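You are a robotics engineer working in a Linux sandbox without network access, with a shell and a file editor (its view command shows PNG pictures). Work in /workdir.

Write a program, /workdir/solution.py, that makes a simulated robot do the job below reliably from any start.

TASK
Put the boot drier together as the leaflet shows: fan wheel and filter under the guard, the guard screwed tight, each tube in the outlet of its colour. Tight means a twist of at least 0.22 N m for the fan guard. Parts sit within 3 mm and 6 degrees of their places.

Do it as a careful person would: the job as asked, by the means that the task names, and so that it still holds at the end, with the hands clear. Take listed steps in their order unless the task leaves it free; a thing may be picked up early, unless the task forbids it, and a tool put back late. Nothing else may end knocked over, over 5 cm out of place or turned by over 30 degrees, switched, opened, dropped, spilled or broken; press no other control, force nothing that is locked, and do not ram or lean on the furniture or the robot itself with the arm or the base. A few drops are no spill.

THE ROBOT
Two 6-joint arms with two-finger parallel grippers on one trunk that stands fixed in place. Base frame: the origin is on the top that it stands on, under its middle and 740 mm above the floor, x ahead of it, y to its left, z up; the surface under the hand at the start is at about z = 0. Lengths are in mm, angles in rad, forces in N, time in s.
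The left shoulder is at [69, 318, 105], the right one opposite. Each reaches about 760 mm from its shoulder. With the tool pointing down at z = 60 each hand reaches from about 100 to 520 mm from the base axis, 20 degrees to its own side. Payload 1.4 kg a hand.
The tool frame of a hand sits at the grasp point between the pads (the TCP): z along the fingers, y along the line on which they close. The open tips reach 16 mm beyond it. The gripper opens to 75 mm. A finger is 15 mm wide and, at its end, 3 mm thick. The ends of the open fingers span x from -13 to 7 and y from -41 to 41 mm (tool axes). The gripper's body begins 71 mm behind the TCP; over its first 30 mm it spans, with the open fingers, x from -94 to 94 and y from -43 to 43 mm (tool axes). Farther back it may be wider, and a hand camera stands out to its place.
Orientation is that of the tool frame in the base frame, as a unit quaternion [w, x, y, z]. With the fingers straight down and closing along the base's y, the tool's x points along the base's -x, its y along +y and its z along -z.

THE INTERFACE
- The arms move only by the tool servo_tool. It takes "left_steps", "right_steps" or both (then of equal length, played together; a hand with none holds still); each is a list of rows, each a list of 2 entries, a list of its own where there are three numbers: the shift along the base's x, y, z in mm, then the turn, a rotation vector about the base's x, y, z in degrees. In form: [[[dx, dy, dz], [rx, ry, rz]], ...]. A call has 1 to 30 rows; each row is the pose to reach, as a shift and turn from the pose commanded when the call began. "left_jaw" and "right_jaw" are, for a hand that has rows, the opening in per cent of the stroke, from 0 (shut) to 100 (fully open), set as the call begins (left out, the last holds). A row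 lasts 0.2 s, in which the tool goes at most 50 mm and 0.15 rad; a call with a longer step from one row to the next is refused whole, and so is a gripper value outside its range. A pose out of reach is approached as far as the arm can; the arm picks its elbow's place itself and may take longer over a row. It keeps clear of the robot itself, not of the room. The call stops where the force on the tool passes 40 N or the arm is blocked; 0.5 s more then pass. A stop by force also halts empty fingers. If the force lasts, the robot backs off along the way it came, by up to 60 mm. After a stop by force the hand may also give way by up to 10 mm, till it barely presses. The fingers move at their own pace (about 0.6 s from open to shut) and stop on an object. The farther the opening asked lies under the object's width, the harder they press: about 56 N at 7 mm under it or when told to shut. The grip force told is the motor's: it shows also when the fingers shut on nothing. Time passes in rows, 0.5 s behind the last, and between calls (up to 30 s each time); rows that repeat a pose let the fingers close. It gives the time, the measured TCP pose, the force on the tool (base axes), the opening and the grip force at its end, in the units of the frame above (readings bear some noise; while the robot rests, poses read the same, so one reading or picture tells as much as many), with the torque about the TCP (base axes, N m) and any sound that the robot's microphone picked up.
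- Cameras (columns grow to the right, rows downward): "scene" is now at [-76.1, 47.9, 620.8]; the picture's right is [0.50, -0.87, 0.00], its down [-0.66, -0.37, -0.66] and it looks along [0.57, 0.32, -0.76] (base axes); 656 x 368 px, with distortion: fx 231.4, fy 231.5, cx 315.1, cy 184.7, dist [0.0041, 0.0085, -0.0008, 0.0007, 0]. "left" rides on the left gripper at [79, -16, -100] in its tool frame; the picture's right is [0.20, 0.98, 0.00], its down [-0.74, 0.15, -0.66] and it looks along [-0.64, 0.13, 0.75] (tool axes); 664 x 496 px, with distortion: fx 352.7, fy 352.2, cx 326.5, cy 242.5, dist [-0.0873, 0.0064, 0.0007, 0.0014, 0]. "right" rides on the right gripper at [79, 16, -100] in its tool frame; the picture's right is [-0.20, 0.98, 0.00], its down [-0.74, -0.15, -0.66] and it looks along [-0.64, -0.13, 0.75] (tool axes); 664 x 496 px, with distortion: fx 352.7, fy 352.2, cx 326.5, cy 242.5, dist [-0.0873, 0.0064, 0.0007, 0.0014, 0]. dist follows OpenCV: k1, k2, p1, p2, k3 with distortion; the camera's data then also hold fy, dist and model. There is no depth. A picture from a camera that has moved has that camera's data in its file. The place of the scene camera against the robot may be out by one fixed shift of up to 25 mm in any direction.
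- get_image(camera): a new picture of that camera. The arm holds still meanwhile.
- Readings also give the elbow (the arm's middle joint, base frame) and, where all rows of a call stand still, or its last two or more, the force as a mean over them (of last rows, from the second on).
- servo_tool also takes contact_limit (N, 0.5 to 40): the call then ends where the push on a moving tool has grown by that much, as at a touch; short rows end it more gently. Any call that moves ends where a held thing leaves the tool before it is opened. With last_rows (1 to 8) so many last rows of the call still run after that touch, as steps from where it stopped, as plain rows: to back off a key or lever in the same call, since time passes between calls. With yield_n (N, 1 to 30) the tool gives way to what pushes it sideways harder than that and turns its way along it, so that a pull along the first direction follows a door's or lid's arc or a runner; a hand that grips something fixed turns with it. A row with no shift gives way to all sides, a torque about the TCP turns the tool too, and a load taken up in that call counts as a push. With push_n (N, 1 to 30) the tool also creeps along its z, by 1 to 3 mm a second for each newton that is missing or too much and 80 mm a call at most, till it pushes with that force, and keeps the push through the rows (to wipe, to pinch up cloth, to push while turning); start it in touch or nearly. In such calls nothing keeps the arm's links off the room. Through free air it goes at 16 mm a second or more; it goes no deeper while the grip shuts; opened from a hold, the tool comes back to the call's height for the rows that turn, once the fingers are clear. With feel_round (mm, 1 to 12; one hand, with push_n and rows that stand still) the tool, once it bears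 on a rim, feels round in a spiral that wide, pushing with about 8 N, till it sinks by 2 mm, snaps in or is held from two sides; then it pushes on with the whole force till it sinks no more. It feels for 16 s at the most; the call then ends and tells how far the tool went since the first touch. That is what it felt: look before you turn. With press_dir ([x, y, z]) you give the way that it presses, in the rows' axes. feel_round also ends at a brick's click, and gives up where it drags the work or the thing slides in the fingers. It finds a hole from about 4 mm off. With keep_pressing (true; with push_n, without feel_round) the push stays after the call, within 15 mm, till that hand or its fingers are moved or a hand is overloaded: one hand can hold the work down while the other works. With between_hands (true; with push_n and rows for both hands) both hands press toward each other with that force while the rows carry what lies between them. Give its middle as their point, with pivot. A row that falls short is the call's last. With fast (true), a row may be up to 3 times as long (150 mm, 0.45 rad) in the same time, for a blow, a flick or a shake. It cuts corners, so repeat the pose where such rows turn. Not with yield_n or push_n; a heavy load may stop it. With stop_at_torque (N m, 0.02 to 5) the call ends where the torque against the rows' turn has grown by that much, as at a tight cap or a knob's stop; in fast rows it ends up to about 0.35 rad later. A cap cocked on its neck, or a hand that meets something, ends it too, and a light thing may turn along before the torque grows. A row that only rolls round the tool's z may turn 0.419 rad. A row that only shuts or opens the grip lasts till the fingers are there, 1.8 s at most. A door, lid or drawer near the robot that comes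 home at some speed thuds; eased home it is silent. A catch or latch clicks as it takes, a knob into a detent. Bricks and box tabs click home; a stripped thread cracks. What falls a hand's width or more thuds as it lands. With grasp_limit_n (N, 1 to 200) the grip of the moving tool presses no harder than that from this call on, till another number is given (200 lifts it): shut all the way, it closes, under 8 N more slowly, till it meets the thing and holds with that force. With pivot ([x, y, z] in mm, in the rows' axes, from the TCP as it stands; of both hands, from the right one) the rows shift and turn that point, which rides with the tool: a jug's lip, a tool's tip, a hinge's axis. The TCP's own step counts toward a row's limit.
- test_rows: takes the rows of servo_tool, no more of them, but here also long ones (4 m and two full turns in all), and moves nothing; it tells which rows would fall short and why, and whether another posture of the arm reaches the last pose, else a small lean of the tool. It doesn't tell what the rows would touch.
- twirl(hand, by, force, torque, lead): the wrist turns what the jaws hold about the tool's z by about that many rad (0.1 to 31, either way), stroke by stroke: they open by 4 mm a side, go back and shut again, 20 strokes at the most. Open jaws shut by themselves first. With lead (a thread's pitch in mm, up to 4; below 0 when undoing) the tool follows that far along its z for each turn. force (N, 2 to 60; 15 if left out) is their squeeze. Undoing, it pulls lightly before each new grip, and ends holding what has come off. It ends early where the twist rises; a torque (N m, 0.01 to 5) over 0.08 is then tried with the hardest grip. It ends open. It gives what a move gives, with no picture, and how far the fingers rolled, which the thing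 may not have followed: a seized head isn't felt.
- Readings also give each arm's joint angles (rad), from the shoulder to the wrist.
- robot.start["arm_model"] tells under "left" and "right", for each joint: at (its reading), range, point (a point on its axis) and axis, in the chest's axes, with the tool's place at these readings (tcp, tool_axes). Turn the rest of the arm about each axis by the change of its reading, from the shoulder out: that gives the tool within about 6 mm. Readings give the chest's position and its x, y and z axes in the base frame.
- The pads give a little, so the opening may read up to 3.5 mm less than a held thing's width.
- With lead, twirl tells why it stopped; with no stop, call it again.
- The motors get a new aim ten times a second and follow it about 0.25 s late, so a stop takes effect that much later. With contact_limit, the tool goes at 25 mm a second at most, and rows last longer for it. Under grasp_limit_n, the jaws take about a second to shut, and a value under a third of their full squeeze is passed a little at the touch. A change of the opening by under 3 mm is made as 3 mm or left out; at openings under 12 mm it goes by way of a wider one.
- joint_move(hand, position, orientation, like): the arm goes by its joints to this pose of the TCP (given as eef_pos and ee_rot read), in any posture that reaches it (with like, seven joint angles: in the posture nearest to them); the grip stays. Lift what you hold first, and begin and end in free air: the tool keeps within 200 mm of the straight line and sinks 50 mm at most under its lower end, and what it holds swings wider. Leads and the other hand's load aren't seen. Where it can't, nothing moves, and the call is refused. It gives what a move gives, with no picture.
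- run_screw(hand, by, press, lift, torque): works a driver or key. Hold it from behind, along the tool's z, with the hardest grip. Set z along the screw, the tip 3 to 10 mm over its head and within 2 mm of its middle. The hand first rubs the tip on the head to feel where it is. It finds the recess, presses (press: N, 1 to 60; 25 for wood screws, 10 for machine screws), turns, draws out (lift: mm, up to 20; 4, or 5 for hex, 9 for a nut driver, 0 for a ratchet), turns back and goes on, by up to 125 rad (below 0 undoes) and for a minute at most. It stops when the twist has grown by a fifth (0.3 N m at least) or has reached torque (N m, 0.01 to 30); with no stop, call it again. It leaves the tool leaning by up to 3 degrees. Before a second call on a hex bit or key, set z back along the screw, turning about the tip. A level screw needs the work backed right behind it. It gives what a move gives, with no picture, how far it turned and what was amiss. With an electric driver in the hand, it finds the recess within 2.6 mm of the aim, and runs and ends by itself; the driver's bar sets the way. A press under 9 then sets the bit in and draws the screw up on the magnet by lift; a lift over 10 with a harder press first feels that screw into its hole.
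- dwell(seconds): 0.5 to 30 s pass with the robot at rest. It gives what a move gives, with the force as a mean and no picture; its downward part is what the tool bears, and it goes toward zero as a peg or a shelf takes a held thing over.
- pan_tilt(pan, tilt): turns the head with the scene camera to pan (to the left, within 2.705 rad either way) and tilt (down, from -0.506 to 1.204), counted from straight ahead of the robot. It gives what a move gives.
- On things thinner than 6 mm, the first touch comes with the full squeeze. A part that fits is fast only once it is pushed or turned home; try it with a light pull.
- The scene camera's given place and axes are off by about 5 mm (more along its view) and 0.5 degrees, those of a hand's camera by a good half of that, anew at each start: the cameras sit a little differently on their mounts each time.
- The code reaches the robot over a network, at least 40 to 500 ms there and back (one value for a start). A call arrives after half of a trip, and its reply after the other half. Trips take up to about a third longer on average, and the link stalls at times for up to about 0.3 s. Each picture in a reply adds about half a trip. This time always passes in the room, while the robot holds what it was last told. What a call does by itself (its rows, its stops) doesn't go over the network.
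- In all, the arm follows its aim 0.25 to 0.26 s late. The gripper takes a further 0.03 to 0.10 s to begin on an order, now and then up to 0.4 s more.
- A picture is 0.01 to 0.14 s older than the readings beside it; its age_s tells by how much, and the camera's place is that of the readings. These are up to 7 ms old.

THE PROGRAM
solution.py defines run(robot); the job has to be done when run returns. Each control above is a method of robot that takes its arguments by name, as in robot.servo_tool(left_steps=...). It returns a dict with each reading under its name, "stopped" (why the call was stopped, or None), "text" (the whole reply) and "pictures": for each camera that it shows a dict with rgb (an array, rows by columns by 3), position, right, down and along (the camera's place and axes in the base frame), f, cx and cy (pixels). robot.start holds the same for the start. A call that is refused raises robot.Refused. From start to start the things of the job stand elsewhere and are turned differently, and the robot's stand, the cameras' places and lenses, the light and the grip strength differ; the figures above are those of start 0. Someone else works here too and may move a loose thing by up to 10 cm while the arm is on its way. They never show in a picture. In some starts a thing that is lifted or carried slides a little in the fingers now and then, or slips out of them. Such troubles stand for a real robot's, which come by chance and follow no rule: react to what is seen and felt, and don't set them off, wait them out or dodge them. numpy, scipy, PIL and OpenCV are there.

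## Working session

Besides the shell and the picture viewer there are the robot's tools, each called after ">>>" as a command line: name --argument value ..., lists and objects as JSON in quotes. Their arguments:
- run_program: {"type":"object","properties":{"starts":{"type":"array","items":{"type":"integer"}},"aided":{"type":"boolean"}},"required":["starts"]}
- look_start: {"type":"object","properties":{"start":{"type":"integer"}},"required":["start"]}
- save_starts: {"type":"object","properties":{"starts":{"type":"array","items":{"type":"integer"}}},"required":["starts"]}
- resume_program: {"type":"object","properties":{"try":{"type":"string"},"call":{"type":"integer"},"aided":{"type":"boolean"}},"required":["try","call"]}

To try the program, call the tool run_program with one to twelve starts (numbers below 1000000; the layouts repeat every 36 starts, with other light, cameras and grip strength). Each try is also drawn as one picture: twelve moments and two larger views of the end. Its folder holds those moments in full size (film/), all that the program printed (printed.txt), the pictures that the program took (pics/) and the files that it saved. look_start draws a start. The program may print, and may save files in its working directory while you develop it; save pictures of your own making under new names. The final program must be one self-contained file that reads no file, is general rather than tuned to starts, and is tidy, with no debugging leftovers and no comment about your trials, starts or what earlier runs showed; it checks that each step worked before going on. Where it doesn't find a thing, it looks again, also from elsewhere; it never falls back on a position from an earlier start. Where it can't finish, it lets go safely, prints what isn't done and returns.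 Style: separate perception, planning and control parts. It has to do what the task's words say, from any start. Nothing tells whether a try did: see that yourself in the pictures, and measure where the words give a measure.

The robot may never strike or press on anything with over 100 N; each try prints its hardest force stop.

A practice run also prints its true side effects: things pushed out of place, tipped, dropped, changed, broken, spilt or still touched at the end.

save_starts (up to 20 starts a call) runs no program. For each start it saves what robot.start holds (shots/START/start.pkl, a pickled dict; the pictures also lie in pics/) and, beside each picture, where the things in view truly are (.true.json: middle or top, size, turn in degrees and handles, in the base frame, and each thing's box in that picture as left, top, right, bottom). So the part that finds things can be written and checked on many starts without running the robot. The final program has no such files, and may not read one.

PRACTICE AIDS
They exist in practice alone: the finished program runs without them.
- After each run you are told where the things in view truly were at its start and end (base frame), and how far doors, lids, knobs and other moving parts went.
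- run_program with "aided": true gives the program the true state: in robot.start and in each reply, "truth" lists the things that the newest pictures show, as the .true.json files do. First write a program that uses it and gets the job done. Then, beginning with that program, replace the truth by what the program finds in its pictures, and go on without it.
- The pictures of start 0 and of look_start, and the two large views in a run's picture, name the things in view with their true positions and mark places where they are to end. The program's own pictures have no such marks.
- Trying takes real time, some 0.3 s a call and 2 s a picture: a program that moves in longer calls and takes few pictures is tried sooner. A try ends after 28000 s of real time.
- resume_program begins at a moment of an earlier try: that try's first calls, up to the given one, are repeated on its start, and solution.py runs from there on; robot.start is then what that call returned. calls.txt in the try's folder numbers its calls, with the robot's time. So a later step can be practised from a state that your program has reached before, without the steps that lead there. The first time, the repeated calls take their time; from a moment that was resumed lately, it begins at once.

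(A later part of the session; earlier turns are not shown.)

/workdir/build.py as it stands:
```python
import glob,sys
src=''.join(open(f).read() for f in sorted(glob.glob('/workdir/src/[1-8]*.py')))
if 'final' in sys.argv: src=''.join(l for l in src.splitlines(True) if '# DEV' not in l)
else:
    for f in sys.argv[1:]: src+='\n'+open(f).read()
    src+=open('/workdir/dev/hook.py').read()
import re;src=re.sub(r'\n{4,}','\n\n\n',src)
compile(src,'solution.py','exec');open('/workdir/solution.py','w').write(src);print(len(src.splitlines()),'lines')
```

View /workdir/runs/029_start1019/film.png

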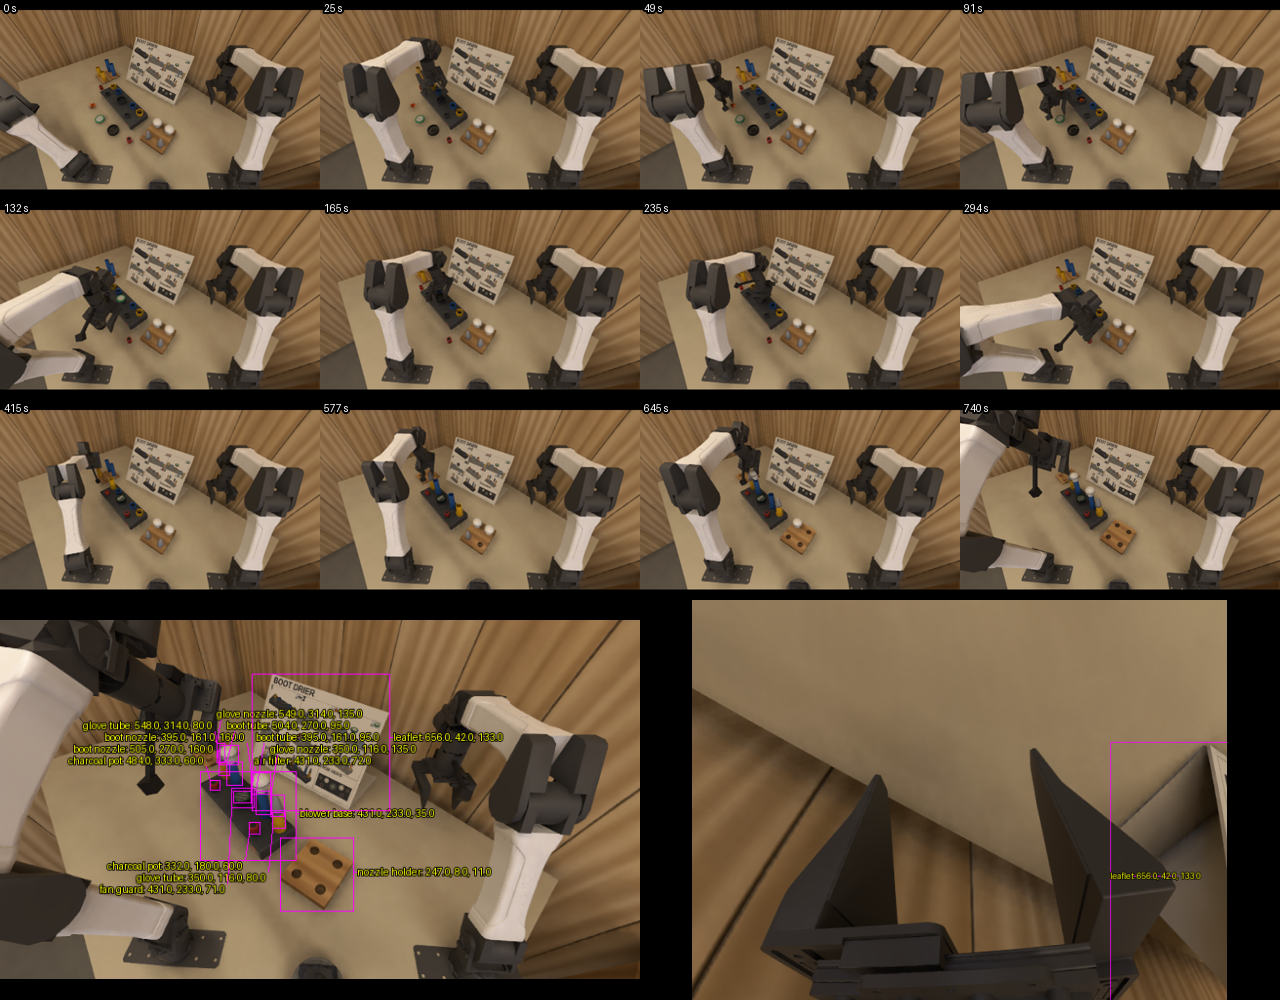

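```bash
cd /workdir && cp solution.py /tmp/solution_dev.py && python build.py final && wc -l solution.py && python -m py_compile solution.py && sed -n 1,420p solution.py
```

```text
2451 lines
2451 solution.py
"""Assembles the boot drier: fan wheel, filter, guard, charcoal pots, tubes and nozzles.

Parts of this file: geometry, models, perception, planning, control, skills, and the job itself.
Lengths are in mm and angles in rad; poses are 4 x 4 matrices.
"""
import contextlib
import copy
import functools
import itertools

import cv2
import numpy as np
from scipy.spatial import ConvexHull
from scipy.spatial.distance import cdist
from scipy.spatial.transform import Rotation

# ======================================================================================
# Geometry and arm kinematics
# ======================================================================================

DEG = np.pi / 180
UP = np.array([0.0, 0.0, 1.0])
HANDS = ("left", "right")
MIRROR = {"left": -1, "right": 1}
JOINT_LOW = np.array([-2.5, -1.53589, 0.03491, -1.53589, -1.53589, -2.05949])
JOINT_HIGH = np.array([2.5, 2.05949, 3.05433, 1.53589, 1.53589, 2.05949])
JOINT_AXES = [2, 1, 1, 1, 0, 2]
WRIST_TO_TCP = np.array([44.0, 0.0, 166.3])


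def rot_x(a):
    c, s = np.cos(a), np.sin(a)
    return np.array([[1, 0, 0], [0, c, -s], [0, s, c]])


def rot_y(a):
    c, s = np.cos(a), np.sin(a)
    return np.array([[c, 0, s], [0, 1, 0], [-s, 0, c]])


def rot_z(a):
    c, s = np.cos(a), np.sin(a)
    return np.array([[c, -s, 0], [s, c, 0], [0, 0, 1]])


def rot_of(vector):
    return cv2.Rodrigues(np.array(vector, float))[0]


def rotvec(rot):
    return Rotation.from_matrix(rot).as_rotvec()


def pose(rot=None, at=(0, 0, 0)):
    out = np.eye(4)
    out[:3, 3] = at
    if rot is not None:
        out[:3, :3] = rot
    return out


def inverse(frame):
    return pose(frame[:3, :3].T, -frame[:3, :3].T @ frame[:3, 3])


def apply(frame, points):
    return np.asarray(points, float) @ frame[:3, :3].T + frame[:3, 3]


def local(frame, points):
    return (np.asarray(points, float) - frame[:3, 3]) @ frame[:3, :3]


def shifted(frame, by):
    return pose(frame[:3, :3], frame[:3, 3] + by)


def nudged(frame, step):
    """The frame after a small shift and a turn about its own origin."""
    return pose(rot_of(step[3:]) @ frame[:3, :3], frame[:3, 3] + step[:3])


def difference(frame, origin):
    """The step that nudges origin into frame."""
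    return np.r_[frame[:3, 3] - origin[:3, 3], rotvec(frame[:3, :3] @ origin[:3, :3].T)]


def unit(v):
    return v / np.maximum(np.linalg.norm(v, axis=-1, keepdims=True), 1e-9)


def level(v):
    """The vector without its vertical part."""
    return v * (1, 1, 0)


def length(v):
    return float(np.linalg.norm(v))


def turn_between(a, b):
    """The least rotation that takes direction a to direction b."""
    axis = np.cross(a, b)
    return rot_of(unit(axis) * np.arctan2(length(axis), a @ b))


def lean(frame):
    """The angle between a frame's z axis and the vertical."""
    return float(np.arccos(np.clip(frame[2, 2], -1, 1)))


def lying(frame):
    return abs(frame[2, 2]) < 0.9


def tool_rotation(heading, tilt):
    """Fingers closing level, pointing down and tipped by tilt toward the heading."""
    return rot_z(heading) @ rot_y(np.pi - tilt)


def arm_foot(hand):
    return np.array([60.0, -300.0 * MIRROR[hand], 105.0])


def bearing(hand, point):
    way = point[:2] - arm_foot(hand)[:2]
    return float(np.arctan2(way[1], way[0]))


def link_frames(hand, q):
    """The frames of the six links and of the tool."""
    frames = [pose(rot_z(q[0]), arm_foot(hand))]
    for rot, at in ((rot_y(q[1]), (20, 0, 0)), (rot_y(q[2]), (0, 0, 264)),
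                    (rot_y(q[3]), (-60, 0, 245)), (rot_x(q[4]), (0, 0, 74)),
                    (rot_z(q[5]), (0, 0, 0)), (None, WRIST_TO_TCP)):
        frames.append(frames[-1] @ pose(rot, at))
    return frames


def forward(hand, q):
    return link_frames(hand, q)[-1]


def solve_joints(hand, tool):
    """The joint angles for a tool pose regardless of their limits, or None if it is too far."""
    wrist = apply(tool, -WRIST_TO_TCP) - arm_foot(hand)
    swing = np.arctan2(wrist[1], wrist[0])
    m = rot_z(-swing) @ tool[:3, :3]
    pitch = (np.arctan2(m[0, 2], m[2, 2]) + 1.2) % (2 * np.pi) - 1.2
    out = np.hypot(wrist[0], wrist[1]) - 20 - 74 * np.sin(pitch)
    up = wrist[2] - 74 * np.cos(pitch)
    upper, fore = 264.0, np.hypot(60, 245)
    cosine = (out * out + up * up - upper * upper - fore * fore) / (2 * upper * fore)
    if not -1 < cosine < 1.1:
        return None
    bend = np.arccos(min(cosine, 1))
    shoulder = np.arctan2(out, up) - np.arctan2(fore * np.sin(bend), upper + fore * np.cos(bend))
    elbow = bend + np.arctan2(60, 245)
    return np.array([swing, shoulder, elbow, pitch - shoulder - elbow,
                     np.arcsin(np.clip(-m[1, 2], -1, 1)), np.arctan2(m[1, 0], m[1, 1])])


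# ======================================================================================
# Models: solids, the things of the job, and the robot's own body
# ======================================================================================


class Round:
    """A solid of revolution about z, given by its counter-clockwise section in (r, z).

    marks are circles (r, z) at which the colour changes; plain lists the faces of the
    section that do not have the solid's colour.
    """

    CELL = 0.25

    def __init__(self, section, colour=None, marks=(), plain=()):
        self.section = np.array(section, float)
        self.colour, self.marks = colour, marks
        self.sides = np.roll(self.section, -1, 0) - self.section
        self.normals = unit(self.sides[:, ::-1] * [1, -1])
        self.radius, self.high = self.section.max(0)
        self.low = self.section[:, 1].min()
        self.middle = UP * (self.low + self.high) / 2
        self.extent = np.hypot(self.radius, (self.high - self.low) / 2)
        self.corners = np.vstack([compass(np.arange(10) * np.pi / 5) * r + UP * z
                                  for r, z in self.section if r > 0])
        self._table = self._distance_table()
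        self.skin, self.skin_normals, faces = self._skin()
        self.painted = ~np.isin(faces, plain)

    def _distance_table(self):
        grid = np.stack(np.meshgrid(np.arange(0, self.radius + 1, self.CELL),
                                    np.arange(self.low - 1, self.high + 1, self.CELL),
                                    indexing="ij"), -1)
        nearest = np.full(grid.shape[:2], np.inf)
        inside = np.zeros(grid.shape[:2], bool)
        for start, side in zip(self.section, self.sides):
            if start[0] == 0 and side[0] == 0:
                continue
            away = grid - start
            along = np.clip(away @ side / (side @ side), 0, 1)
            nearest = np.minimum(nearest, np.linalg.norm(away - along[..., None] * side, axis=-1))
            if side[1]:
                share = (away[..., 1] + 1e-4) / side[1]
                inside ^= (share >= 0) & (share < 1) & (away[..., 0] < share * side[0])
        return np.where(inside, -nearest, nearest)

    def _skin(self, spacing=4.5):
        points, normals, faces = [], [], []
        for face, (start, side, normal) in enumerate(zip(self.section, self.sides, self.normals)):
            for r, z in start + spread(length(side), spacing)[:, None] * side:
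                if r > 0:
                    out = compass(2 * np.pi * spread(2 * np.pi * r, spacing))
                    points.append(out * r + UP * z)
                    normals.append(out * normal[0] + UP * normal[1])
                    faces += [face] * len(out)
        return np.vstack(points), np.vstack(normals), faces

    def distance(self, points):
        """The signed distance of points from the surface."""
        r, z = np.hypot(points[..., 0], points[..., 1]), points[..., 2]
        near_r, near_z = np.minimum(r, self.radius), np.clip(z, self.low, self.high)
        inner = self._table[np.rint(near_r / self.CELL).astype(int),
                            np.rint((near_z - self.low + 1) / self.CELL).astype(int)]
        outer = np.hypot(r - near_r, z - near_z)
        return np.where(outer > 0, np.hypot(outer, np.maximum(inner, 0)), inner)

    def hides(self, points, eye):
        """Which points the solid hides from the eye."""
        way = unit(eye - points)
        along = ((self.middle - points) * way).sum(1)
        half = np.sqrt(np.maximum(self.extent ** 2 + along ** 2
                                  - ((self.middle - points) ** 2).sum(1), 0))
        start, end = np.maximum(along - half, 0), along + half
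        hidden = end > start
        steps = np.linspace(start[hidden], end[hidden], int(self.extent * 1.5), axis=1)
        on_ray = points[hidden, None] + way[hidden, None] * steps[..., None]
        hidden[hidden] = (self.distance(on_ray) < -0.3).any(1)
        return hidden

    def outline(self, eye, spacing):
        """Points and tangents of the contours and colour marks as seen from the eye."""
        points, tangents = [np.empty((0, 3))], [np.empty((0, 3))]
        before = np.roll(self.normals, 1, 0)
        circles = [(corner, (a, b)) for corner, a, b in zip(self.section, before, self.normals)
                   if corner[0] > 0 and a[0] * b[1] > a[1] * b[0]]
        for (r, z), faces in circles + [(mark, None) for mark in self.marks]:
            out = compass(2 * np.pi * spread(2 * np.pi * r, min(spacing, r / 2)))
            ring = out * r + UP * z
            keep = slice(None)
            if faces:
                a, b = (((out * n[0] + UP * n[1]) * (eye - ring)).sum(1) for n in faces)
                keep = a * b < 0
            points.append(ring[keep])
            tangents.append(out[keep][:, [1, 0, 2]] * [-1, 1, 0])
        eye_r, eye_angle = max(np.hypot(eye[0], eye[1]), 1e-6), np.arctan2(eye[1], eye[0])
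        for start, side, normal in zip(self.section, self.sides, self.normals):
            if normal[0] > 0.05 and length(side) > spacing / 2:
                r, z = (start + spread(length(side), spacing)[:, None] * side).T
                cosine = (r - normal[1] * (eye[2] - z) / normal[0]) / eye_r
                keep = abs(cosine) < 1
                for sign in (-1, 1):
                    out = compass(eye_angle + sign * np.arccos(cosine[keep]))
                    points.append(out * r[keep, None] + UP * z[keep, None])
                    tangents.append(unit(out * side[0] + UP * side[1]))
        return np.vstack(points), np.vstack(tangents)


class Convex:
    """The convex hull of some corners; with front, only the face toward it has the colour."""

    def __init__(self, corners, colour=None, spacing=12.0, front=None):
        self.corners, self.colour = np.array(corners, float), colour
        hull = ConvexHull(self.corners)
        self.planes = np.unique(hull.equations.round(5), axis=0)
        self.middle = (self.corners.min(0) + self.corners.max(0)) / 2
        self.extent = np.linalg.norm(self.corners - self.middle, axis=1).max()
        self.edges = []
        for face, neighbours in enumerate(hull.neighbors):
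            for corner, other in enumerate(neighbours):
                a, b = hull.equations[[face, other], :3]
                if other > face and a @ b < 0.9999:
                    ends = self.corners[np.delete(hull.simplices[face], corner)]
                    self.edges.append((*ends, a, b))
        self.skin, self.skin_normals = self._skin(hull, spacing)
        self.painted = self.skin_normals @ front > 0.7 if front else np.ones(len(self.skin), bool)
        rims = [a + spread(length(b - a), spacing)[:, None] * (b - a) for a, b, _, _ in self.edges]
        self.cloud = np.vstack([self.skin, self.corners, *rims])

    def _skin(self, hull, spacing):
        points, normals = [], []
        for (a, b, c), plane in zip(self.corners[hull.simplices], hull.equations):
            u, v = np.meshgrid(spread(length(b - a), spacing), spread(length(c - a), spacing))
            keep = u + v <= 1
            points.append(a + u[keep, None] * (b - a) + v[keep, None] * (c - a))
            normals.append(np.tile(plane[:3], (keep.sum(), 1)))
        return np.vstack(points), np.vstack(normals)

    def distance(self, points):
        """The signed distance of points from the surface; too small near edges."""
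        return (points @ self.planes[:, :3].T + self.planes[:, 3]).max(-1)

    def hides(self, points, eye):
        """Which points the solid hides from the eye."""
        height = points @ self.planes[:, :3].T + self.planes[:, 3] + 0.3
        rate = (eye - points) @ self.planes[:, :3].T + 1e-9
        crossing = -height / rate
        return (np.where(rate < 0, crossing, 0).max(1).clip(0)
                < np.where(rate > 0, crossing, 1).min(1).clip(max=1))

    def outline(self, eye, spacing):
        """Points and tangents of the contour as seen from the eye."""
        points, tangents = [np.empty((0, 3))], [np.empty((0, 3))]
        for a, b, one, other in self.edges:
            if (one @ (eye - a)) * (other @ (eye - a)) < 0:
                shares = spread(length(b - a), spacing)
                points.append(a + shares[:, None] * (b - a))
                tangents.append(np.tile(unit(b - a), (len(shares), 1)))
        return np.vstack(points), np.vstack(tangents)


def spread(total, spacing):
    """Even shares between 0 and 1 that lie about spacing apart on a stretch of total."""
    count = max(1, int(round(total / spacing)))
    return (np.arange(count) + 0.5) / count


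def compass(angles):
    return np.stack([np.cos(angles), np.sin(angles), np.zeros_like(angles)], -1)


def box_corners(xs, ys, zs, bevel=0.0):
    corners = np.array(list(itertools.product(xs, ys, zs)), float)
    inward = np.sign(corners.mean(0) - corners) * bevel
    return np.vstack([corners + inward * (1 - axis) for axis in np.eye(3)]) if bevel else corners


def sleeve(inner, outer, low, high, colour=None):
    return Round([(inner, low), (outer, low), (outer, high), (inner, high)], colour)


class Kind:
    """A kind of thing: its solids, each with its offset, and how it can be held.

    grips lists, the best first: the height of the grip on the axis, the width there, and how
    far beyond the TCP the pads take it. tilts is the range of the fingers' angle to the axis.
    A tracked kind is fitted to the hand camera's pictures; an upright one is only sought so.
    """

    def __init__(self, name, solids, grips=(), tilts=(-20, 90), tracked=True, upright=False):
        self.name, self.grips, self.tilts = name, grips, tilts
        self.tracked, self.upright = tracked, upright
        pairs = [solid if isinstance(solid, tuple) else (solid, (0, 0)) for solid in solids]
        self.pieces = [(solid, np.array([*at, 0.0])) for solid, at in pairs]
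        self.colour = self.pieces[0][0].colour
        self.skin = np.vstack([solid.skin + at for solid, at in self.pieces])
        self.height = self.skin[:, 2].max()
        radii = np.hypot(self.skin[:, 0], self.skin[:, 1])
        self.radius, self.waist = radii.max(), self.skin[radii > radii.max() - 1, 2].mean()
        self.extent = np.hypot(self.radius, self.height / 2)

    def rests(self):
        """The poses in which a round part can lie still on a level surface."""
        corners = np.vstack([solid.corners for solid, _ in self.pieces])
        half = np.c_[np.hypot(corners[:, 0], corners[:, 1]), corners[:, 2]]
        hull = ConvexHull(np.vstack([half, half * [-1, 1]]).round(2))
        rests = []
        for (a, b), (r, z, offset) in zip(hull.points[hull.simplices], hull.equations):
            share = ([0, self.height / 2] - a) @ (b - a) / length(b - a) ** 2
            if r > -1e-6 and 0 < share < 1 and length(b - a) > 6:
                rests.append(pose(rot_y(np.pi - np.arctan2(r, z)), -offset * UP))
        return [pose()] if self.upright else rests

    @property
    def props(self):
        """The poses in which it can lean against something."""
        slant = 42 * DEG
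        return [] if self.upright else [pose(rot_y(slant), UP * self.radius * np.sin(slant))]


class Thing:
    """A thing in the room with its estimated pose; the origin is the middle of its foot."""

    def __init__(self, kind, frame, carrier=None):
        self.kind, self.frame, self.carrier = kind, frame, carrier

    @property
    def foot(self):
        return self.frame[:3, 3]

    @property
    def axis(self):
        return self.frame[:3, 2]

    @property
    def middle(self):
        return self.foot + self.axis * self.kind.height / 2

    @property
    def root(self):
        """What stands on the table and carries this thing, or the thing itself."""
        return self.carrier.root if self.carrier else self

    def nudge(self, step):
        self.frame = nudged(self.frame, step)

    def pieces(self, frame=None):
        frame = self.frame if frame is None else frame
        return [(solid, frame @ pose(at=at)) for solid, at in self.kind.pieces]


def fan_blades():
    blade = box_corners((6, 21.5), (-5.1, 5.1), (-0.7, 0.7)) @ rot_x(42 * DEG).T + UP * 5.3
    return [Convex(blade @ rot_z(k * np.pi / 3).T, "orange", 4.0) for k in range(6)]


DECK = 45.0
THREAD_LEAD, GUARD_LOOSE, GUARD_TIGHT = 2.0 / (2 * np.pi), 67.3, 61.5
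```

```bash
cd /workdir && sed -n 420,900p solution.py
```

```text
THREAD_LEAD, GUARD_LOOSE, GUARD_TIGHT = 2.0 / (2 * np.pi), 67.3, 61.5
WELL_AT, WELL_TOP, SHAFT_TOP = (0.0, 0.9), 70.0, 62.0
SOCKETS_AT, SOCKET_TOP = ((-108.2, -32.6), (108.2, -32.6)), 56.6
BOOT_OUTLETS_AT = ((-77.5, 27.0), (77.5, 27.0))
GLOVE_OUTLETS_AT, OUTLET_TOP = ((-140.8, 27.0), (140.8, 27.0)), 65.5

BASE = Kind("blower base", [
    Convex(box_corners((-169.6, 169.6), (-59.5, 59.5), (0, DECK), 2.3), "dark"),
    (sleeve(24.0, 26.4, DECK, WELL_TOP), WELL_AT),
    (Round([(0, DECK), (2.2, DECK), (2.2, SHAFT_TOP), (0, SHAFT_TOP)]), WELL_AT),
    *[(sleeve(12.4, 15.4, DECK, SOCKET_TOP), at) for at in SOCKETS_AT],
    *[(sleeve(15.6, 19.05, DECK, OUTLET_TOP, "blue"), at) for at in BOOT_OUTLETS_AT],
    *[(sleeve(15.6, 19.05, DECK, OUTLET_TOP, "yellow"), at) for at in GLOVE_OUTLETS_AT]])
WHEEL = Kind("fan wheel", [
    Round([(3.2, 0), (7, 0), (7, 20), (3.2, 20)], "orange", [(3.2, 20)], [3]), *fan_blades()],
    [(16.5, 14, 11)], (10, 30))
FILTER = Kind("air filter", [
    Round([(0, 0), (22.6, 0), (22.6, 4), (26, 4), (26, 11.4), (25.4, 12), (19, 12), (0, 12)],
          "green", [(19.05, 12.2)], [0, 6])],
    [(9.5, 52, 11.5)], (-10, 20))
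GUARD = Kind("fan guard", [
    Round([(26.8, 0), (29.9, 0), (29.9, 15.5), (29.1, 18.5), (0, 18.5), (0, 16), (26.8, 16)],
          "dark", [(26.8, 18.6)])],
    [(11.5, 60, 7)], (0, 10), upright=True)
POT = Kind("charcoal pot", [
    Round([(0, 0), (11, 0), (12, 1), (12, 29), (11, 30), (9, 30), (0, 30)], "red", [(9, 30)], [5])],
    [(24, 24, 7)], (-20, 60))
BOOT_TUBE = Kind("boot tube", [sleeve(12.1, 14.9, 0, 100, "blue")],
                 [(65, 29.8, 4), (78, 29.8, 5), (90, 29.8, 8), (85, 29.8, 11)])
GLOVE_TUBE = Kind("glove tube", [sleeve(12.1, 14.9, 0, 70, "yellow")],
                  [(50, 29.8, 4), (62, 29.8, 8), (63, 29.8, 11)])
BOOT_NOZZLE = Kind("boot nozzle", [
    Round([(0, 0), (11.6, 0), (11.6, 16), (16.1, 16), (16.1, 28), (24, 36.2), (24, 50),
           (17.2, 58.9), (7.6, 61.8), (0, 61.8)],
          "white", [(24.2, z) for z in (40, 42, 45, 47)], [0, 2, 3, 4, 5])],
    [(44, 48, 6), (46, 48, 10.5)])
GLOVE_NOZZLE = Kind("glove nozzle", [
    Round([(0, 0), (11.6, 0), (11.6, 16), (16.1, 16), (15.8, 31), (7, 67.8), (3.9, 71), (0, 71)],
          "grey", [(16.2, z) for z in (20, 22, 25, 27)], [0, 2, 3])],
    [(27, 32, 8), (36, 32, 7), (46, 28, 7)])
TUBE_BOARD = Kind("tube board", [
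    Convex(box_corners((-65, 65), (-70, 70), (0, 10)), "wood"),
    *[(Round([(0, 10), (11, 10), (11, 21), (0, 21)]), at)
      for at in itertools.product((-35, 35), (-40, 40))]], tracked=False)
NOZZLE_HOLDER = Kind("nozzle holder", [Convex(box_corners((-65, 65), (-70, 70), (0, 22)), "wood")],
                     tracked=False)
LEAFLET = Kind("leaflet", [
    Convex([(x, y, z) for x in (-210, 210) for y, z in ((-96, 0), (-92, 0), (44, 265), (48, 265))],
           "print", 30.0, front=(0, -1, 0)),
    Convex([(x, y, z) for x in (-150, 150) for y, z in ((-92, 0), (96, 0), (20, 210))],
           spacing=60.0)],
    tracked=False)


def rack_places(glove_kind, boot_kind, height):
    return [(kind, np.array([x, y, height]))
            for kind, y in ((glove_kind, -40), (boot_kind, 40)) for x in (-35, 35)]


RACKED = {TUBE_BOARD: rack_places(GLOVE_TUBE, BOOT_TUBE, 10.0),
          NOZZLE_HOLDER: rack_places(GLOVE_NOZZLE, BOOT_NOZZLE, 6.0)}

FINGERTIP = [(6.2, 0, 14.8), (6.2, 2.7, 14.8), (-6.3, 0, 14.8), (-6.3, 3, 14.8),
             (6.2, 1.2, -18), (6.2, 8.8, -18), (-35, 1.3, -18), (-35, 13.2, -18)]
FINGER_ROOT = [*FINGERTIP[4:], (7, 6, -73), (7, 21, -73), (7, 19, -56), (-94, 6, -73),
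               (-94, 38, -73), (-94, 38, -58), (-72, 3, -50), (-72, 29, -50)]
SIDES = (-1, 1)
FINGERTIPS = [Convex(np.array(FINGERTIP) * [1, side, 1], spacing=5.0) for side in SIDES]
FINGER_ROOTS = [Convex(np.array(FINGER_ROOT) * [1, side, 1]) for side in SIDES]
PALM = Convex(box_corners((-96, 7), (-52, 52), (-101, -71)), spacing=14.0)
WRIST = Convex([(-44, 0, z) + 30 * out for z in (-205, -101)
                for out in compass(np.arange(8) * np.pi / 4)], spacing=20.0)
STALK = Convex(box_corners((-15, 80), (-22, 22), (-130, -116)), spacing=20.0)
CAMERA_RADIUS, CAMERA_BEHIND_LENS = 21.0, 25.0
CAMERA_BODY = Convex(unit(box_corners(SIDES, SIDES, SIDES, 0.6)) * CAMERA_RADIUS
                     - UP * CAMERA_BEHIND_LENS, spacing=20.0)
LINKS = [Convex(box_corners(*spans, 12), spacing=30.0) for spans in (
    ((-42, 55), (-45, 45), (-105, 35)), ((-36, 36), (-45, 45), (-30, 300)),
    ((-92, 32), (-45, 45), (-32, 277)), ((-34, 65), (-36, 36), (-30, 105)))]
PLATES = {hand: Convex(box_corners((-36, 36), (-100, 100), (-105, -95)) + arm_foot(hand),
                       spacing=100.0) for hand in HANDS}
MOUNTINGS = [Convex(box_corners((-100, 5), (-50, 50), (-20, 70), 20), spacing=100.0),
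             Convex(box_corners((-120, -30), (-30, 30), (0, 450)), spacing=100.0), *PLATES.values()]


def finger_pieces(solids, tool, width):
    return [(solid, tool @ pose(at=(0, side * width / 2, 0))) for solid, side in zip(solids, SIDES)]


def gripper_pieces(tool, width):
    return ([(PALM, tool)] + finger_pieces(FINGERTIPS, tool, width)
            + finger_pieces(FINGER_ROOTS, tool, width))


def hand_pieces(tool, width, mount):
    return gripper_pieces(tool, width) + [(WRIST, tool), (STALK, tool), (CAMERA_BODY, tool @ mount)]


def link_pieces(hand, q):
    return list(zip(LINKS, link_frames(hand, q)))


class ArmModel:
    """Where a hand truly is at given joint readings.

    Its errors: joint offsets, sag under gravity, the seats of the gripper and of the arm's
    foot, and what is left over near the posture of the last picture.
    """

    MASSES = np.array([0, 1.47, 0.98, 0.47, 0.4, 0.75])
    MASS_CENTRES = np.array([(0, 0, 0, 1), (0, 0, 130, 1), (-54, 0, 120, 1), (0, 0, 55, 1),
                             (0, 0, 10, 1), (0, 0, 80, 1)], float)
    LEFTOVER = slice(24, 30)
    SPREAD = np.concatenate([
        np.array([1, 1, 1, 3.5, 3, 3]) * DEG, np.array([0, 0.12, 0.2, 0.7, 0.7, 0]) * DEG,
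        np.repeat([1.5, 0.4 * DEG], 3), np.repeat([25.0, 1.5 * DEG], 3),
        np.repeat([0.9, 0.25 * DEG], 3)])

    def __init__(self, hand, told_mount):
        self.hand, self.told_mount, self.mount = hand, told_mount, told_mount
        self.errors = np.zeros(len(self.SPREAD))
        self.last_posture = np.zeros(6)

    def nudge(self, step):
        self.errors += step

    def _gravity_torques(self, q):
        frames = np.array(link_frames(self.hand, q)[:6])
        moments = np.einsum("kij,kj->ki", frames, self.MASS_CENTRES)[:, :2] * self.MASSES[:, None]
        beyond = np.triu(np.ones((6, 6)))
        lever = beyond @ moments - (beyond @ self.MASSES)[:, None] * frames[:, :2, 3]
        axes = frames[range(6), :2, JOINT_AXES]
        return 9.81e-3 * (lever[:, 0] * axes[:, 1] - lever[:, 1] * axes[:, 0])

    def tool(self, q, errors=None):
        errors = self.errors if errors is None else errors
        offsets, sag, seat, foot, leftover = errors.reshape(5, 6)
        tool = forward(self.hand, q + offsets + sag * self._gravity_torques(q))
        tool = shifted(tool @ pose(rot_of(seat[3:]), seat[:3]), -arm_foot(self.hand))
        return nudged(pose(rot_of(foot[3:]), arm_foot(self.hand) + foot[:3]) @ tool, leftover)

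    def camera(self, q):
        return self.tool(q) @ self.mount

    def slopes(self, q, frame):
        """How a frame that rides on the tool moves with each error."""
        origin = self.tool(q) @ frame
        return np.column_stack([difference(self.tool(q, self.errors + step) @ frame, origin)
                                for step in 1e-4 * np.eye(len(self.errors))]) / 1e-4

    def prior(self):
        """The covariance of the errors: each is large, but the TCP is only some mm off."""
        ahead = pose(tool_rotation(0, 0), arm_foot(self.hand) + (280, 0, -35))
        slopes = self.slopes(solve_joints(self.hand, ahead), pose())[:3]
        shared = slopes * self.SPREAD ** 2
        return np.diag(self.SPREAD ** 2) - shared.T @ np.linalg.solve(
            shared @ slopes.T + 5.0 ** 2 * np.eye(3), shared)

    def joints(self, tool, rounds=3):
        """The joint readings at which the hand truly has this pose, or None if it is too far."""
        q = solve_joints(self.hand, shifted(tool, -15 * unit(tool[:3, 3] - arm_foot(self.hand))))
        for _ in range(rounds):
            if q is not None:
                q = solve_joints(self.hand, forward(self.hand, q) @ inverse(self.tool(q)) @ tool)
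        return q


# ======================================================================================
# Perception: pictures
# ======================================================================================


# Colours are told by log(red / green), log(blue / green) and log(green), each less the table's.
HUES = {"red": (6, 24, 0.3), "orange": (-36, 20, 0.45), "yellow": (-80, 17, 0.42),
        "green": (-162, 35, 0.2), "blue": (132, 26, 0.42)}
SHADES = {"dark": ((-0.06, 0.12), 0.24, -9.0, -0.5), "grey": ((-0.09, 0.21), 0.15, -0.7, 0.15),
          "white": ((-0.07, 0.15), 0.13, 0.03, 9.0), "wood": ((0.17, -0.25), 0.17, -1.2, 0.1),
          "print": ((-0.07, 0.21), 0.165, -2.0, 9.0)}


def ramp(value, soft):
    return np.clip(0.5 + value / soft, 0, 1)


class View:
    """One picture with its lens; frame is the camera's estimated pose.

    In a shaded view, things may lie in the hand's shadow.
    """

    def __init__(self, picture, shaded=False):
        self.rgb, self.shaded = picture["rgb"], shaded
        self.focal = np.array([picture["f"], picture.get("fy", picture["f"])])
        self.centre = np.array([picture["cx"], picture["cy"]])
        self.distortion = np.array(picture.get("dist", np.zeros(5)), float)
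        u, _, v = np.linalg.svd(np.column_stack([picture[k] for k in ("right", "down", "along")]))
        self.told = self.frame = pose(u @ v, picture["position"])
        self.size = np.array(self.rgb.shape[1::-1])
        self.covered = np.zeros(self.rgb.shape[:2], np.uint8)
        self.smooth = cv2.GaussianBlur(self.rgb.astype(np.float32), (0, 0), 0.7)
        self.linear = cv2.GaussianBlur(128 * (self.rgb / np.float32(128)) ** 2.2, (0, 0), 0.7)
        self.table_colour = np.array([140.0, 125.0, 97.0])
        self._likeness = {}

    def project(self, points, frame=None):
        p = local(self.frame if frame is None else frame, points)
        depth = np.maximum(p[..., 2], 1.0)
        x, y = p[..., 0] / depth, p[..., 1] / depth
        rr = np.minimum(x * x + y * y, 3.0)
        k1, k2, p1, p2, k3 = self.distortion
        gain = 1 + rr * (k1 + rr * (k2 + rr * k3)) + 2 * np.clip(p1 * y + p2 * x, -0.1, 0.1)
        return np.stack([x * gain + p2 * rr, y * gain + p1 * rr], -1) * self.focal + self.centre

    def slopes(self, points, normals, frame):
        """How far the points' pixels move along their normals as the points move along x, y, z."""
        moved = self.project(points[:, None] + 0.05 * np.eye(3), frame)
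        return ((moved - self.project(points, frame)[:, None]) * normals[:, None]).sum(2) / 0.05

    def on_level(self, pixels, height, frame=None):
        """Where the rays through the pixels meet a level plane."""
        frame = self.frame if frame is None else frame
        lens = np.array([[self.focal[0], 0, self.centre[0]], [0, self.focal[1], self.centre[1]],
                         [0, 0, 1]])
        flat = cv2.undistortPoints(np.array(pixels, float).reshape(-1, 1, 2), lens, self.distortion)
        rays = np.c_[flat[:, 0], np.ones(len(flat))] @ frame[:3, :3].T
        return frame[:3, 3] + rays * (height - frame[2, 3]) / rays[:, 2:].clip(max=-1e-3)

    def cover(self, corners, margin):
        """Marks the hull of some points as taken, so that nothing is sought there."""
        pixels = self.project(corners).clip(-5000, 5000).astype(np.int32)
        hull = cv2.convexHull(pixels)
        cv2.fillConvexPoly(self.covered, hull, 1)
        cv2.polylines(self.covered, [hull], True, 1, 2 * margin + 1)

    def cover_things(self, things):
        for thing in things:
            for solid, frame in thing.pieces():
                self.cover(apply(frame, solid.corners), 1)

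    def shows(self, pixels):
        inside = ((pixels > 3) & (pixels < self.size - 4)).all(-1)
        at = np.where(inside[..., None], pixels + 0.5, 0).astype(int)
        return inside & (self.covered[at[..., 1], at[..., 0]] == 0)

    def balance(self, table_pixels):
        """Takes the table's colour from those of the pixels that can be table."""
        pixels = table_pixels[self.shows(table_pixels)]
        if len(pixels) < 30:
            return
        colours = sample(self.smooth, pixels[None])[0] + 1
        red, blue = np.log(colours[:, [0, 2]] / colours[:, 1:2]).T
        beige = (abs(red - 0.12) < 0.14) & (abs(blue + 0.26) < 0.15) & (colours[:, 1] > 70)
        if beige.sum() >= 30:
            self.table_colour = np.median(colours[beige], 0)
            self._likeness = {}

    def likeness(self, colour):
        """For each pixel, from 0 to 1, how well it has the named colour."""
        if colour not in self._likeness:
            logs = np.log((self.smooth + 8) / (self.table_colour + 8).astype(np.float32))
            light = logs[..., 1]
            red, blue = logs[..., 0] - light, logs[..., 2] - light
            if colour in HUES:
                hue, width, least = HUES[colour]
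                off = abs((np.degrees(np.arctan2(blue, red)) - hue + 180) % 360 - 180)
                like = ramp(width - off, 12) * ramp(np.hypot(red, blue) - least, 0.2)
            else:
                tint, width, low, high = SHADES[colour]
                if self.shaded and colour in ("grey", "white"):
                    width, low = width + 0.08, low - 0.6
                like = (ramp(width - np.hypot(red - tint[0], blue - tint[1]), 0.08)
                        * ramp(np.minimum(light - low, high - light), 0.2))
            if colour == "print":
                inked = (cv2.morphologyEx(light, cv2.MORPH_BLACKHAT, np.ones((7, 7))) > 0.15) * like
                like = like * ramp(cv2.blur(inked, (41, 41)) - 0.03, 0.03)
            self._likeness[colour] = like.astype(np.float32)
        return self._likeness[colour]

    def gradients(self):
        """The products xx, xy and yy of the relative colour gradients."""
        scale = 8 * (cv2.blur(self.smooth.mean(2), (7, 7)) + 40)[..., None]
        gx, gy = (cv2.Sobel(self.smooth, cv2.CV_32F, *order) / scale for order in ((1, 0), (0, 1)))
        return np.dstack([(gx * gx).sum(2), (gx * gy).sum(2), (gy * gy).sum(2)])

    def edginess(self, pixels, normals):
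        """From 0 to 1, how clearly an edge with that normal runs through each pixel."""
        xx, xy, yy = np.moveaxis(sample(self.gradients, pixels), -1, 0)
        across = xx * normals[..., 0] ** 2 + 2 * xy * normals.prod(-1) + yy * normals[..., 1] ** 2
        clear = np.sqrt(np.maximum(across - 5 * (xx + yy - across), 0))
        return clear / (clear + 0.06)

    def edges_near(self, pixels, normals, reach):
        """The offset along each normal of the likeliest edge, and its contrast."""
        steps = np.arange(-reach - 1, reach + 1.01, 0.5)
        line = pixels[:, None] + normals[:, None] * steps[:, None]
        across = normals[:, None, ::-1] * [-1.2, 1.2]
        colours = sum(sample(self.linear, line + k * across) for k in (-1, 0, 1)) / 3
        slope = np.linalg.norm(colours[:, 2:] - colours[:, :-2], axis=2)
        before, here, after, steps = slope[:, :-2], slope[:, 1:-1], slope[:, 2:], steps[2:-2]
        peaks = here * (here >= np.maximum(before, after))
        contrast = peaks / (2.9 * colours[:, 2:-2].mean(2) + 20)
        merit = np.sqrt(contrast) * np.exp(-0.5 * (steps / reach) ** 2)
        best = np.arange(len(pixels)), merit.argmax(1)
        bend = np.minimum(before[best] - 2 * here[best] + after[best], -1e-9)
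        offset = steps[best[1]] + 0.25 * (before[best] - after[best]) / bend
        return offset * (merit[best] > 0), contrast[best]


def merged(views):
    """Of views from one place the first, with each pixel from where it is farthest from cover."""
    view = views[0]
    room = [cv2.distanceTransform(1 - other.covered, cv2.DIST_L2, 3).clip(max=25)
            for other in views]
    for k, other in enumerate(views):
        taken = np.argmax(room, axis=0) == k
        view.smooth[taken], view.linear[taken] = other.smooth[taken], other.linear[taken]
        view.covered &= other.covered
    return view


def sample(image, pixels):
    """The image at a two-dimensional array of pixels."""
    return cv2.remap(image, pixels.astype(np.float32), None, cv2.INTER_LINEAR,
                     borderMode=cv2.BORDER_REPLICATE)


def unhidden(points, eye, pieces):
    """Which points no solid hides from the eye."""
    free = np.ones(len(points), bool)
    way = unit(points - eye)
    for solid, frame in pieces:
        middle = apply(frame, solid.middle) - eye
        near = free & (middle @ middle - (way @ middle) ** 2 < solid.extent ** 2)
        if near.any():
            free[near] = ~solid.hides(local(frame, points[near]), local(frame, eye))
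    return free


class Outline:
    """The visible contour of some solids in a view: points, pixels and picture normals."""

    def __init__(self, view, camera, pieces, blockers):
        eye = camera[:3, 3]
        points, tangents = [], []
        for solid, frame in pieces:
            own_eye = local(frame, eye)
            spacing = max(3 * length(own_eye - solid.middle) / view.focal[0], solid.extent / 30)
            p, t = solid.outline(own_eye, min(spacing, solid.extent / 6))
            points.append(apply(frame, p))
            tangents.append(t @ frame[:3, :3].T)
        points, tangents = np.vstack(points), np.vstack(tangents)
        pixels = view.project(points, camera)
        keep = view.shows(pixels)
        keep[keep] = unhidden(points[keep], eye, blockers)
        self.share = keep.mean()
        self.points, self.pixels = points[keep], pixels[keep]
        along = unit(view.project(self.points + 0.1 * tangents[keep], camera) - self.pixels)
        self.normals = along[:, ::-1] * [-1, 1]


# ======================================================================================
# Perception: finding things anywhere in a picture
# ======================================================================================


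class Patch:
    """A body of one colour: points just under its skin, and the corners of its hull."""

    BEARINGS = compass(np.arange(12) * np.pi / 6)[:, :2]

    def __init__(self, pieces):
        skin = np.vstack([np.c_[solid.skin + at, solid.skin_normals][solid.painted]
                          for solid, at in pieces])
        skin = np.random.default_rng(0).permutation(skin)[:120]
        corners = np.vstack([solid.corners + at for solid, at in pieces])
        self.colour = pieces[0][0].colour
        self.points, self.normals = skin[:, :3] - skin[:, 3:], skin[:, 3:]
        self.hull = corners[ConvexHull(corners).vertices]
        self.middle = (self.points.min(0) + self.points.max(0)) / 2

    def presence(self, view, frames, count=None):
        """How well the colour shows where the body would be; hidden parts count a little."""
        eyes = ((view.frame[:3, 3] - frames[:, None, :3, 3]) @ frames[:, :3, :3])[:, 0]
        facing = np.maximum(unit(eyes - self.middle) @ self.normals[:count].T, 0)
        pixels = view.project(placed(frames, self.points[:count]))
        like = np.where(view.shows(pixels), sample(view.likeness(self.colour), pixels), 0.2)
        return (like * facing).sum(1) / (facing.sum(1) + 0.1)

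    def overspill(self, view, frames):
        """How well the colour shows just outside the body."""
        pixels = view.project(placed(frames, self.hull))
        outermost = (pixels @ self.BEARINGS.T).argmax(1)
        corners = np.take_along_axis(pixels, outermost[..., None], 1) + 2 * self.BEARINGS
        corners += 0.04 * (corners - corners.mean(1, keepdims=True))
        sides = np.roll(corners, 1, 1) - corners
        ring = np.hstack([corners + share * sides for share in spread(4, 1)])
        weight = np.tile(np.linalg.norm(sides, axis=2), 4)
        like = view.shows(ring) * sample(view.likeness(self.colour), ring)
        return (like * weight).sum(1) / weight.sum(1)


class Pattern:
    """The patches of colour by which a kind of thing, with what it carries, is recognised."""

    def __init__(self, kind, cargo=()):
        self.kind = kind
        if kind is BASE:
            self.patches = [Patch([piece]) for piece in kind.pieces if piece[0].colour]
        else:
            self.patches = [Patch([piece for piece in kind.pieces if piece[0].colour])]
        self.patches += [Patch([(item.pieces[0][0], at)]) for item, at in cargo]

    def merit(self, view, frames):
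        return np.mean([patch.presence(view, frames) - patch.overspill(view, frames)
                        for patch in self.patches], axis=0)

    def search(self, view, rests, near, within, count=3):
        """The likeliest poses as (merit, frame); each is one of the rests, shifted level."""
        frames = self._seeds(view, np.array(rests))
        frames = frames[np.linalg.norm(frames[:, :2, 3] - near[:2], axis=1) < within]
        if not len(frames):
            return []
        frames = thinned(frames, 30000)
        rough = sum(patch.presence(view, frames, 24) for patch in self.patches)
        frames = frames[np.argsort(-rough)[:2500]]
        frames = frames[np.argsort(-self.merit(view, frames))]
        found = []
        while len(frames) and len(found) < count:
            found.append(self._climb(view, frames[0]))
            middles = placed(frames, self.patches[0].middle[None])[:, 0]
            frames = frames[np.linalg.norm(middles - middles[0], axis=1) > 25]
        return sorted(found, key=lambda find: -find[0])

    def _seeds(self, view, rests):
        """Poses that put one of the patches on a blob of its colour."""
        cell, seeds = max(4.0, self.kind.radius / 12), [np.empty((0, 4, 4))]
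        for patch in self.patches[1:] or self.patches:
            blobs = np.uint8((view.likeness(patch.colour) > 0.5) & (view.covered == 0))
            for contour in cv2.findContours(blobs, cv2.RETR_EXTERNAL, cv2.CHAIN_APPROX_SIMPLE)[0]:
                border = cv2.convexHull(contour) if patch.colour in HUES else contour
                cv2.fillPoly(blobs, [border], 1)
            if blobs.any():
                middles = placed(rests, patch.middle[None])[:, 0]
                pixels = thinned(np.argwhere(blobs)[:, ::-1], 20000)
                spots = view.on_level(pixels, middles[0, 2])[:, :2]
                spots = np.unique(np.rint(spots[abs(spots).max(1) < 1200] / cell), axis=0) * cell
                frames = np.tile(rests, (len(spots), 1, 1, 1))
                frames[..., :2, 3] += spots[:, None] - middles[:, :2]
                seeds.append(frames.reshape(-1, 4, 4))
        return np.vstack(seeds)

    def _climb(self, view, frame):
        moves = np.array(list(itertools.product((0, -1, 1), repeat=3)))
        step = max(4.0, self.kind.radius / 12)
        while step > 0.9:
            middle = apply(frame, self.patches[0].middle)
            frames = np.array([pose(rot_z(turn / self.kind.extent), middle + (x, y, 0))
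                               @ shifted(frame, -middle) for x, y, turn in moves * step])
            merits = self.merit(view, frames)
            frame = frames[merits.argmax()]
            if merits.max() < merits[0] + 1e-3:
                step /= 2
        return float(merits.max()), frame


def turned(frame, degrees=range(0, 360, 10)):
    """The frame turned about the vertical by each of some angles."""
    return [pose(rot_z(angle * DEG)) @ frame for angle in degrees]


def placed(frames, points):
    """The same points in each of many frames."""
    return points @ frames[:, :3, :3].transpose(0, 2, 1) + frames[:, None, :3, 3]


# ======================================================================================
# Perception: fitting the models to a hand camera's picture
# ======================================================================================
```

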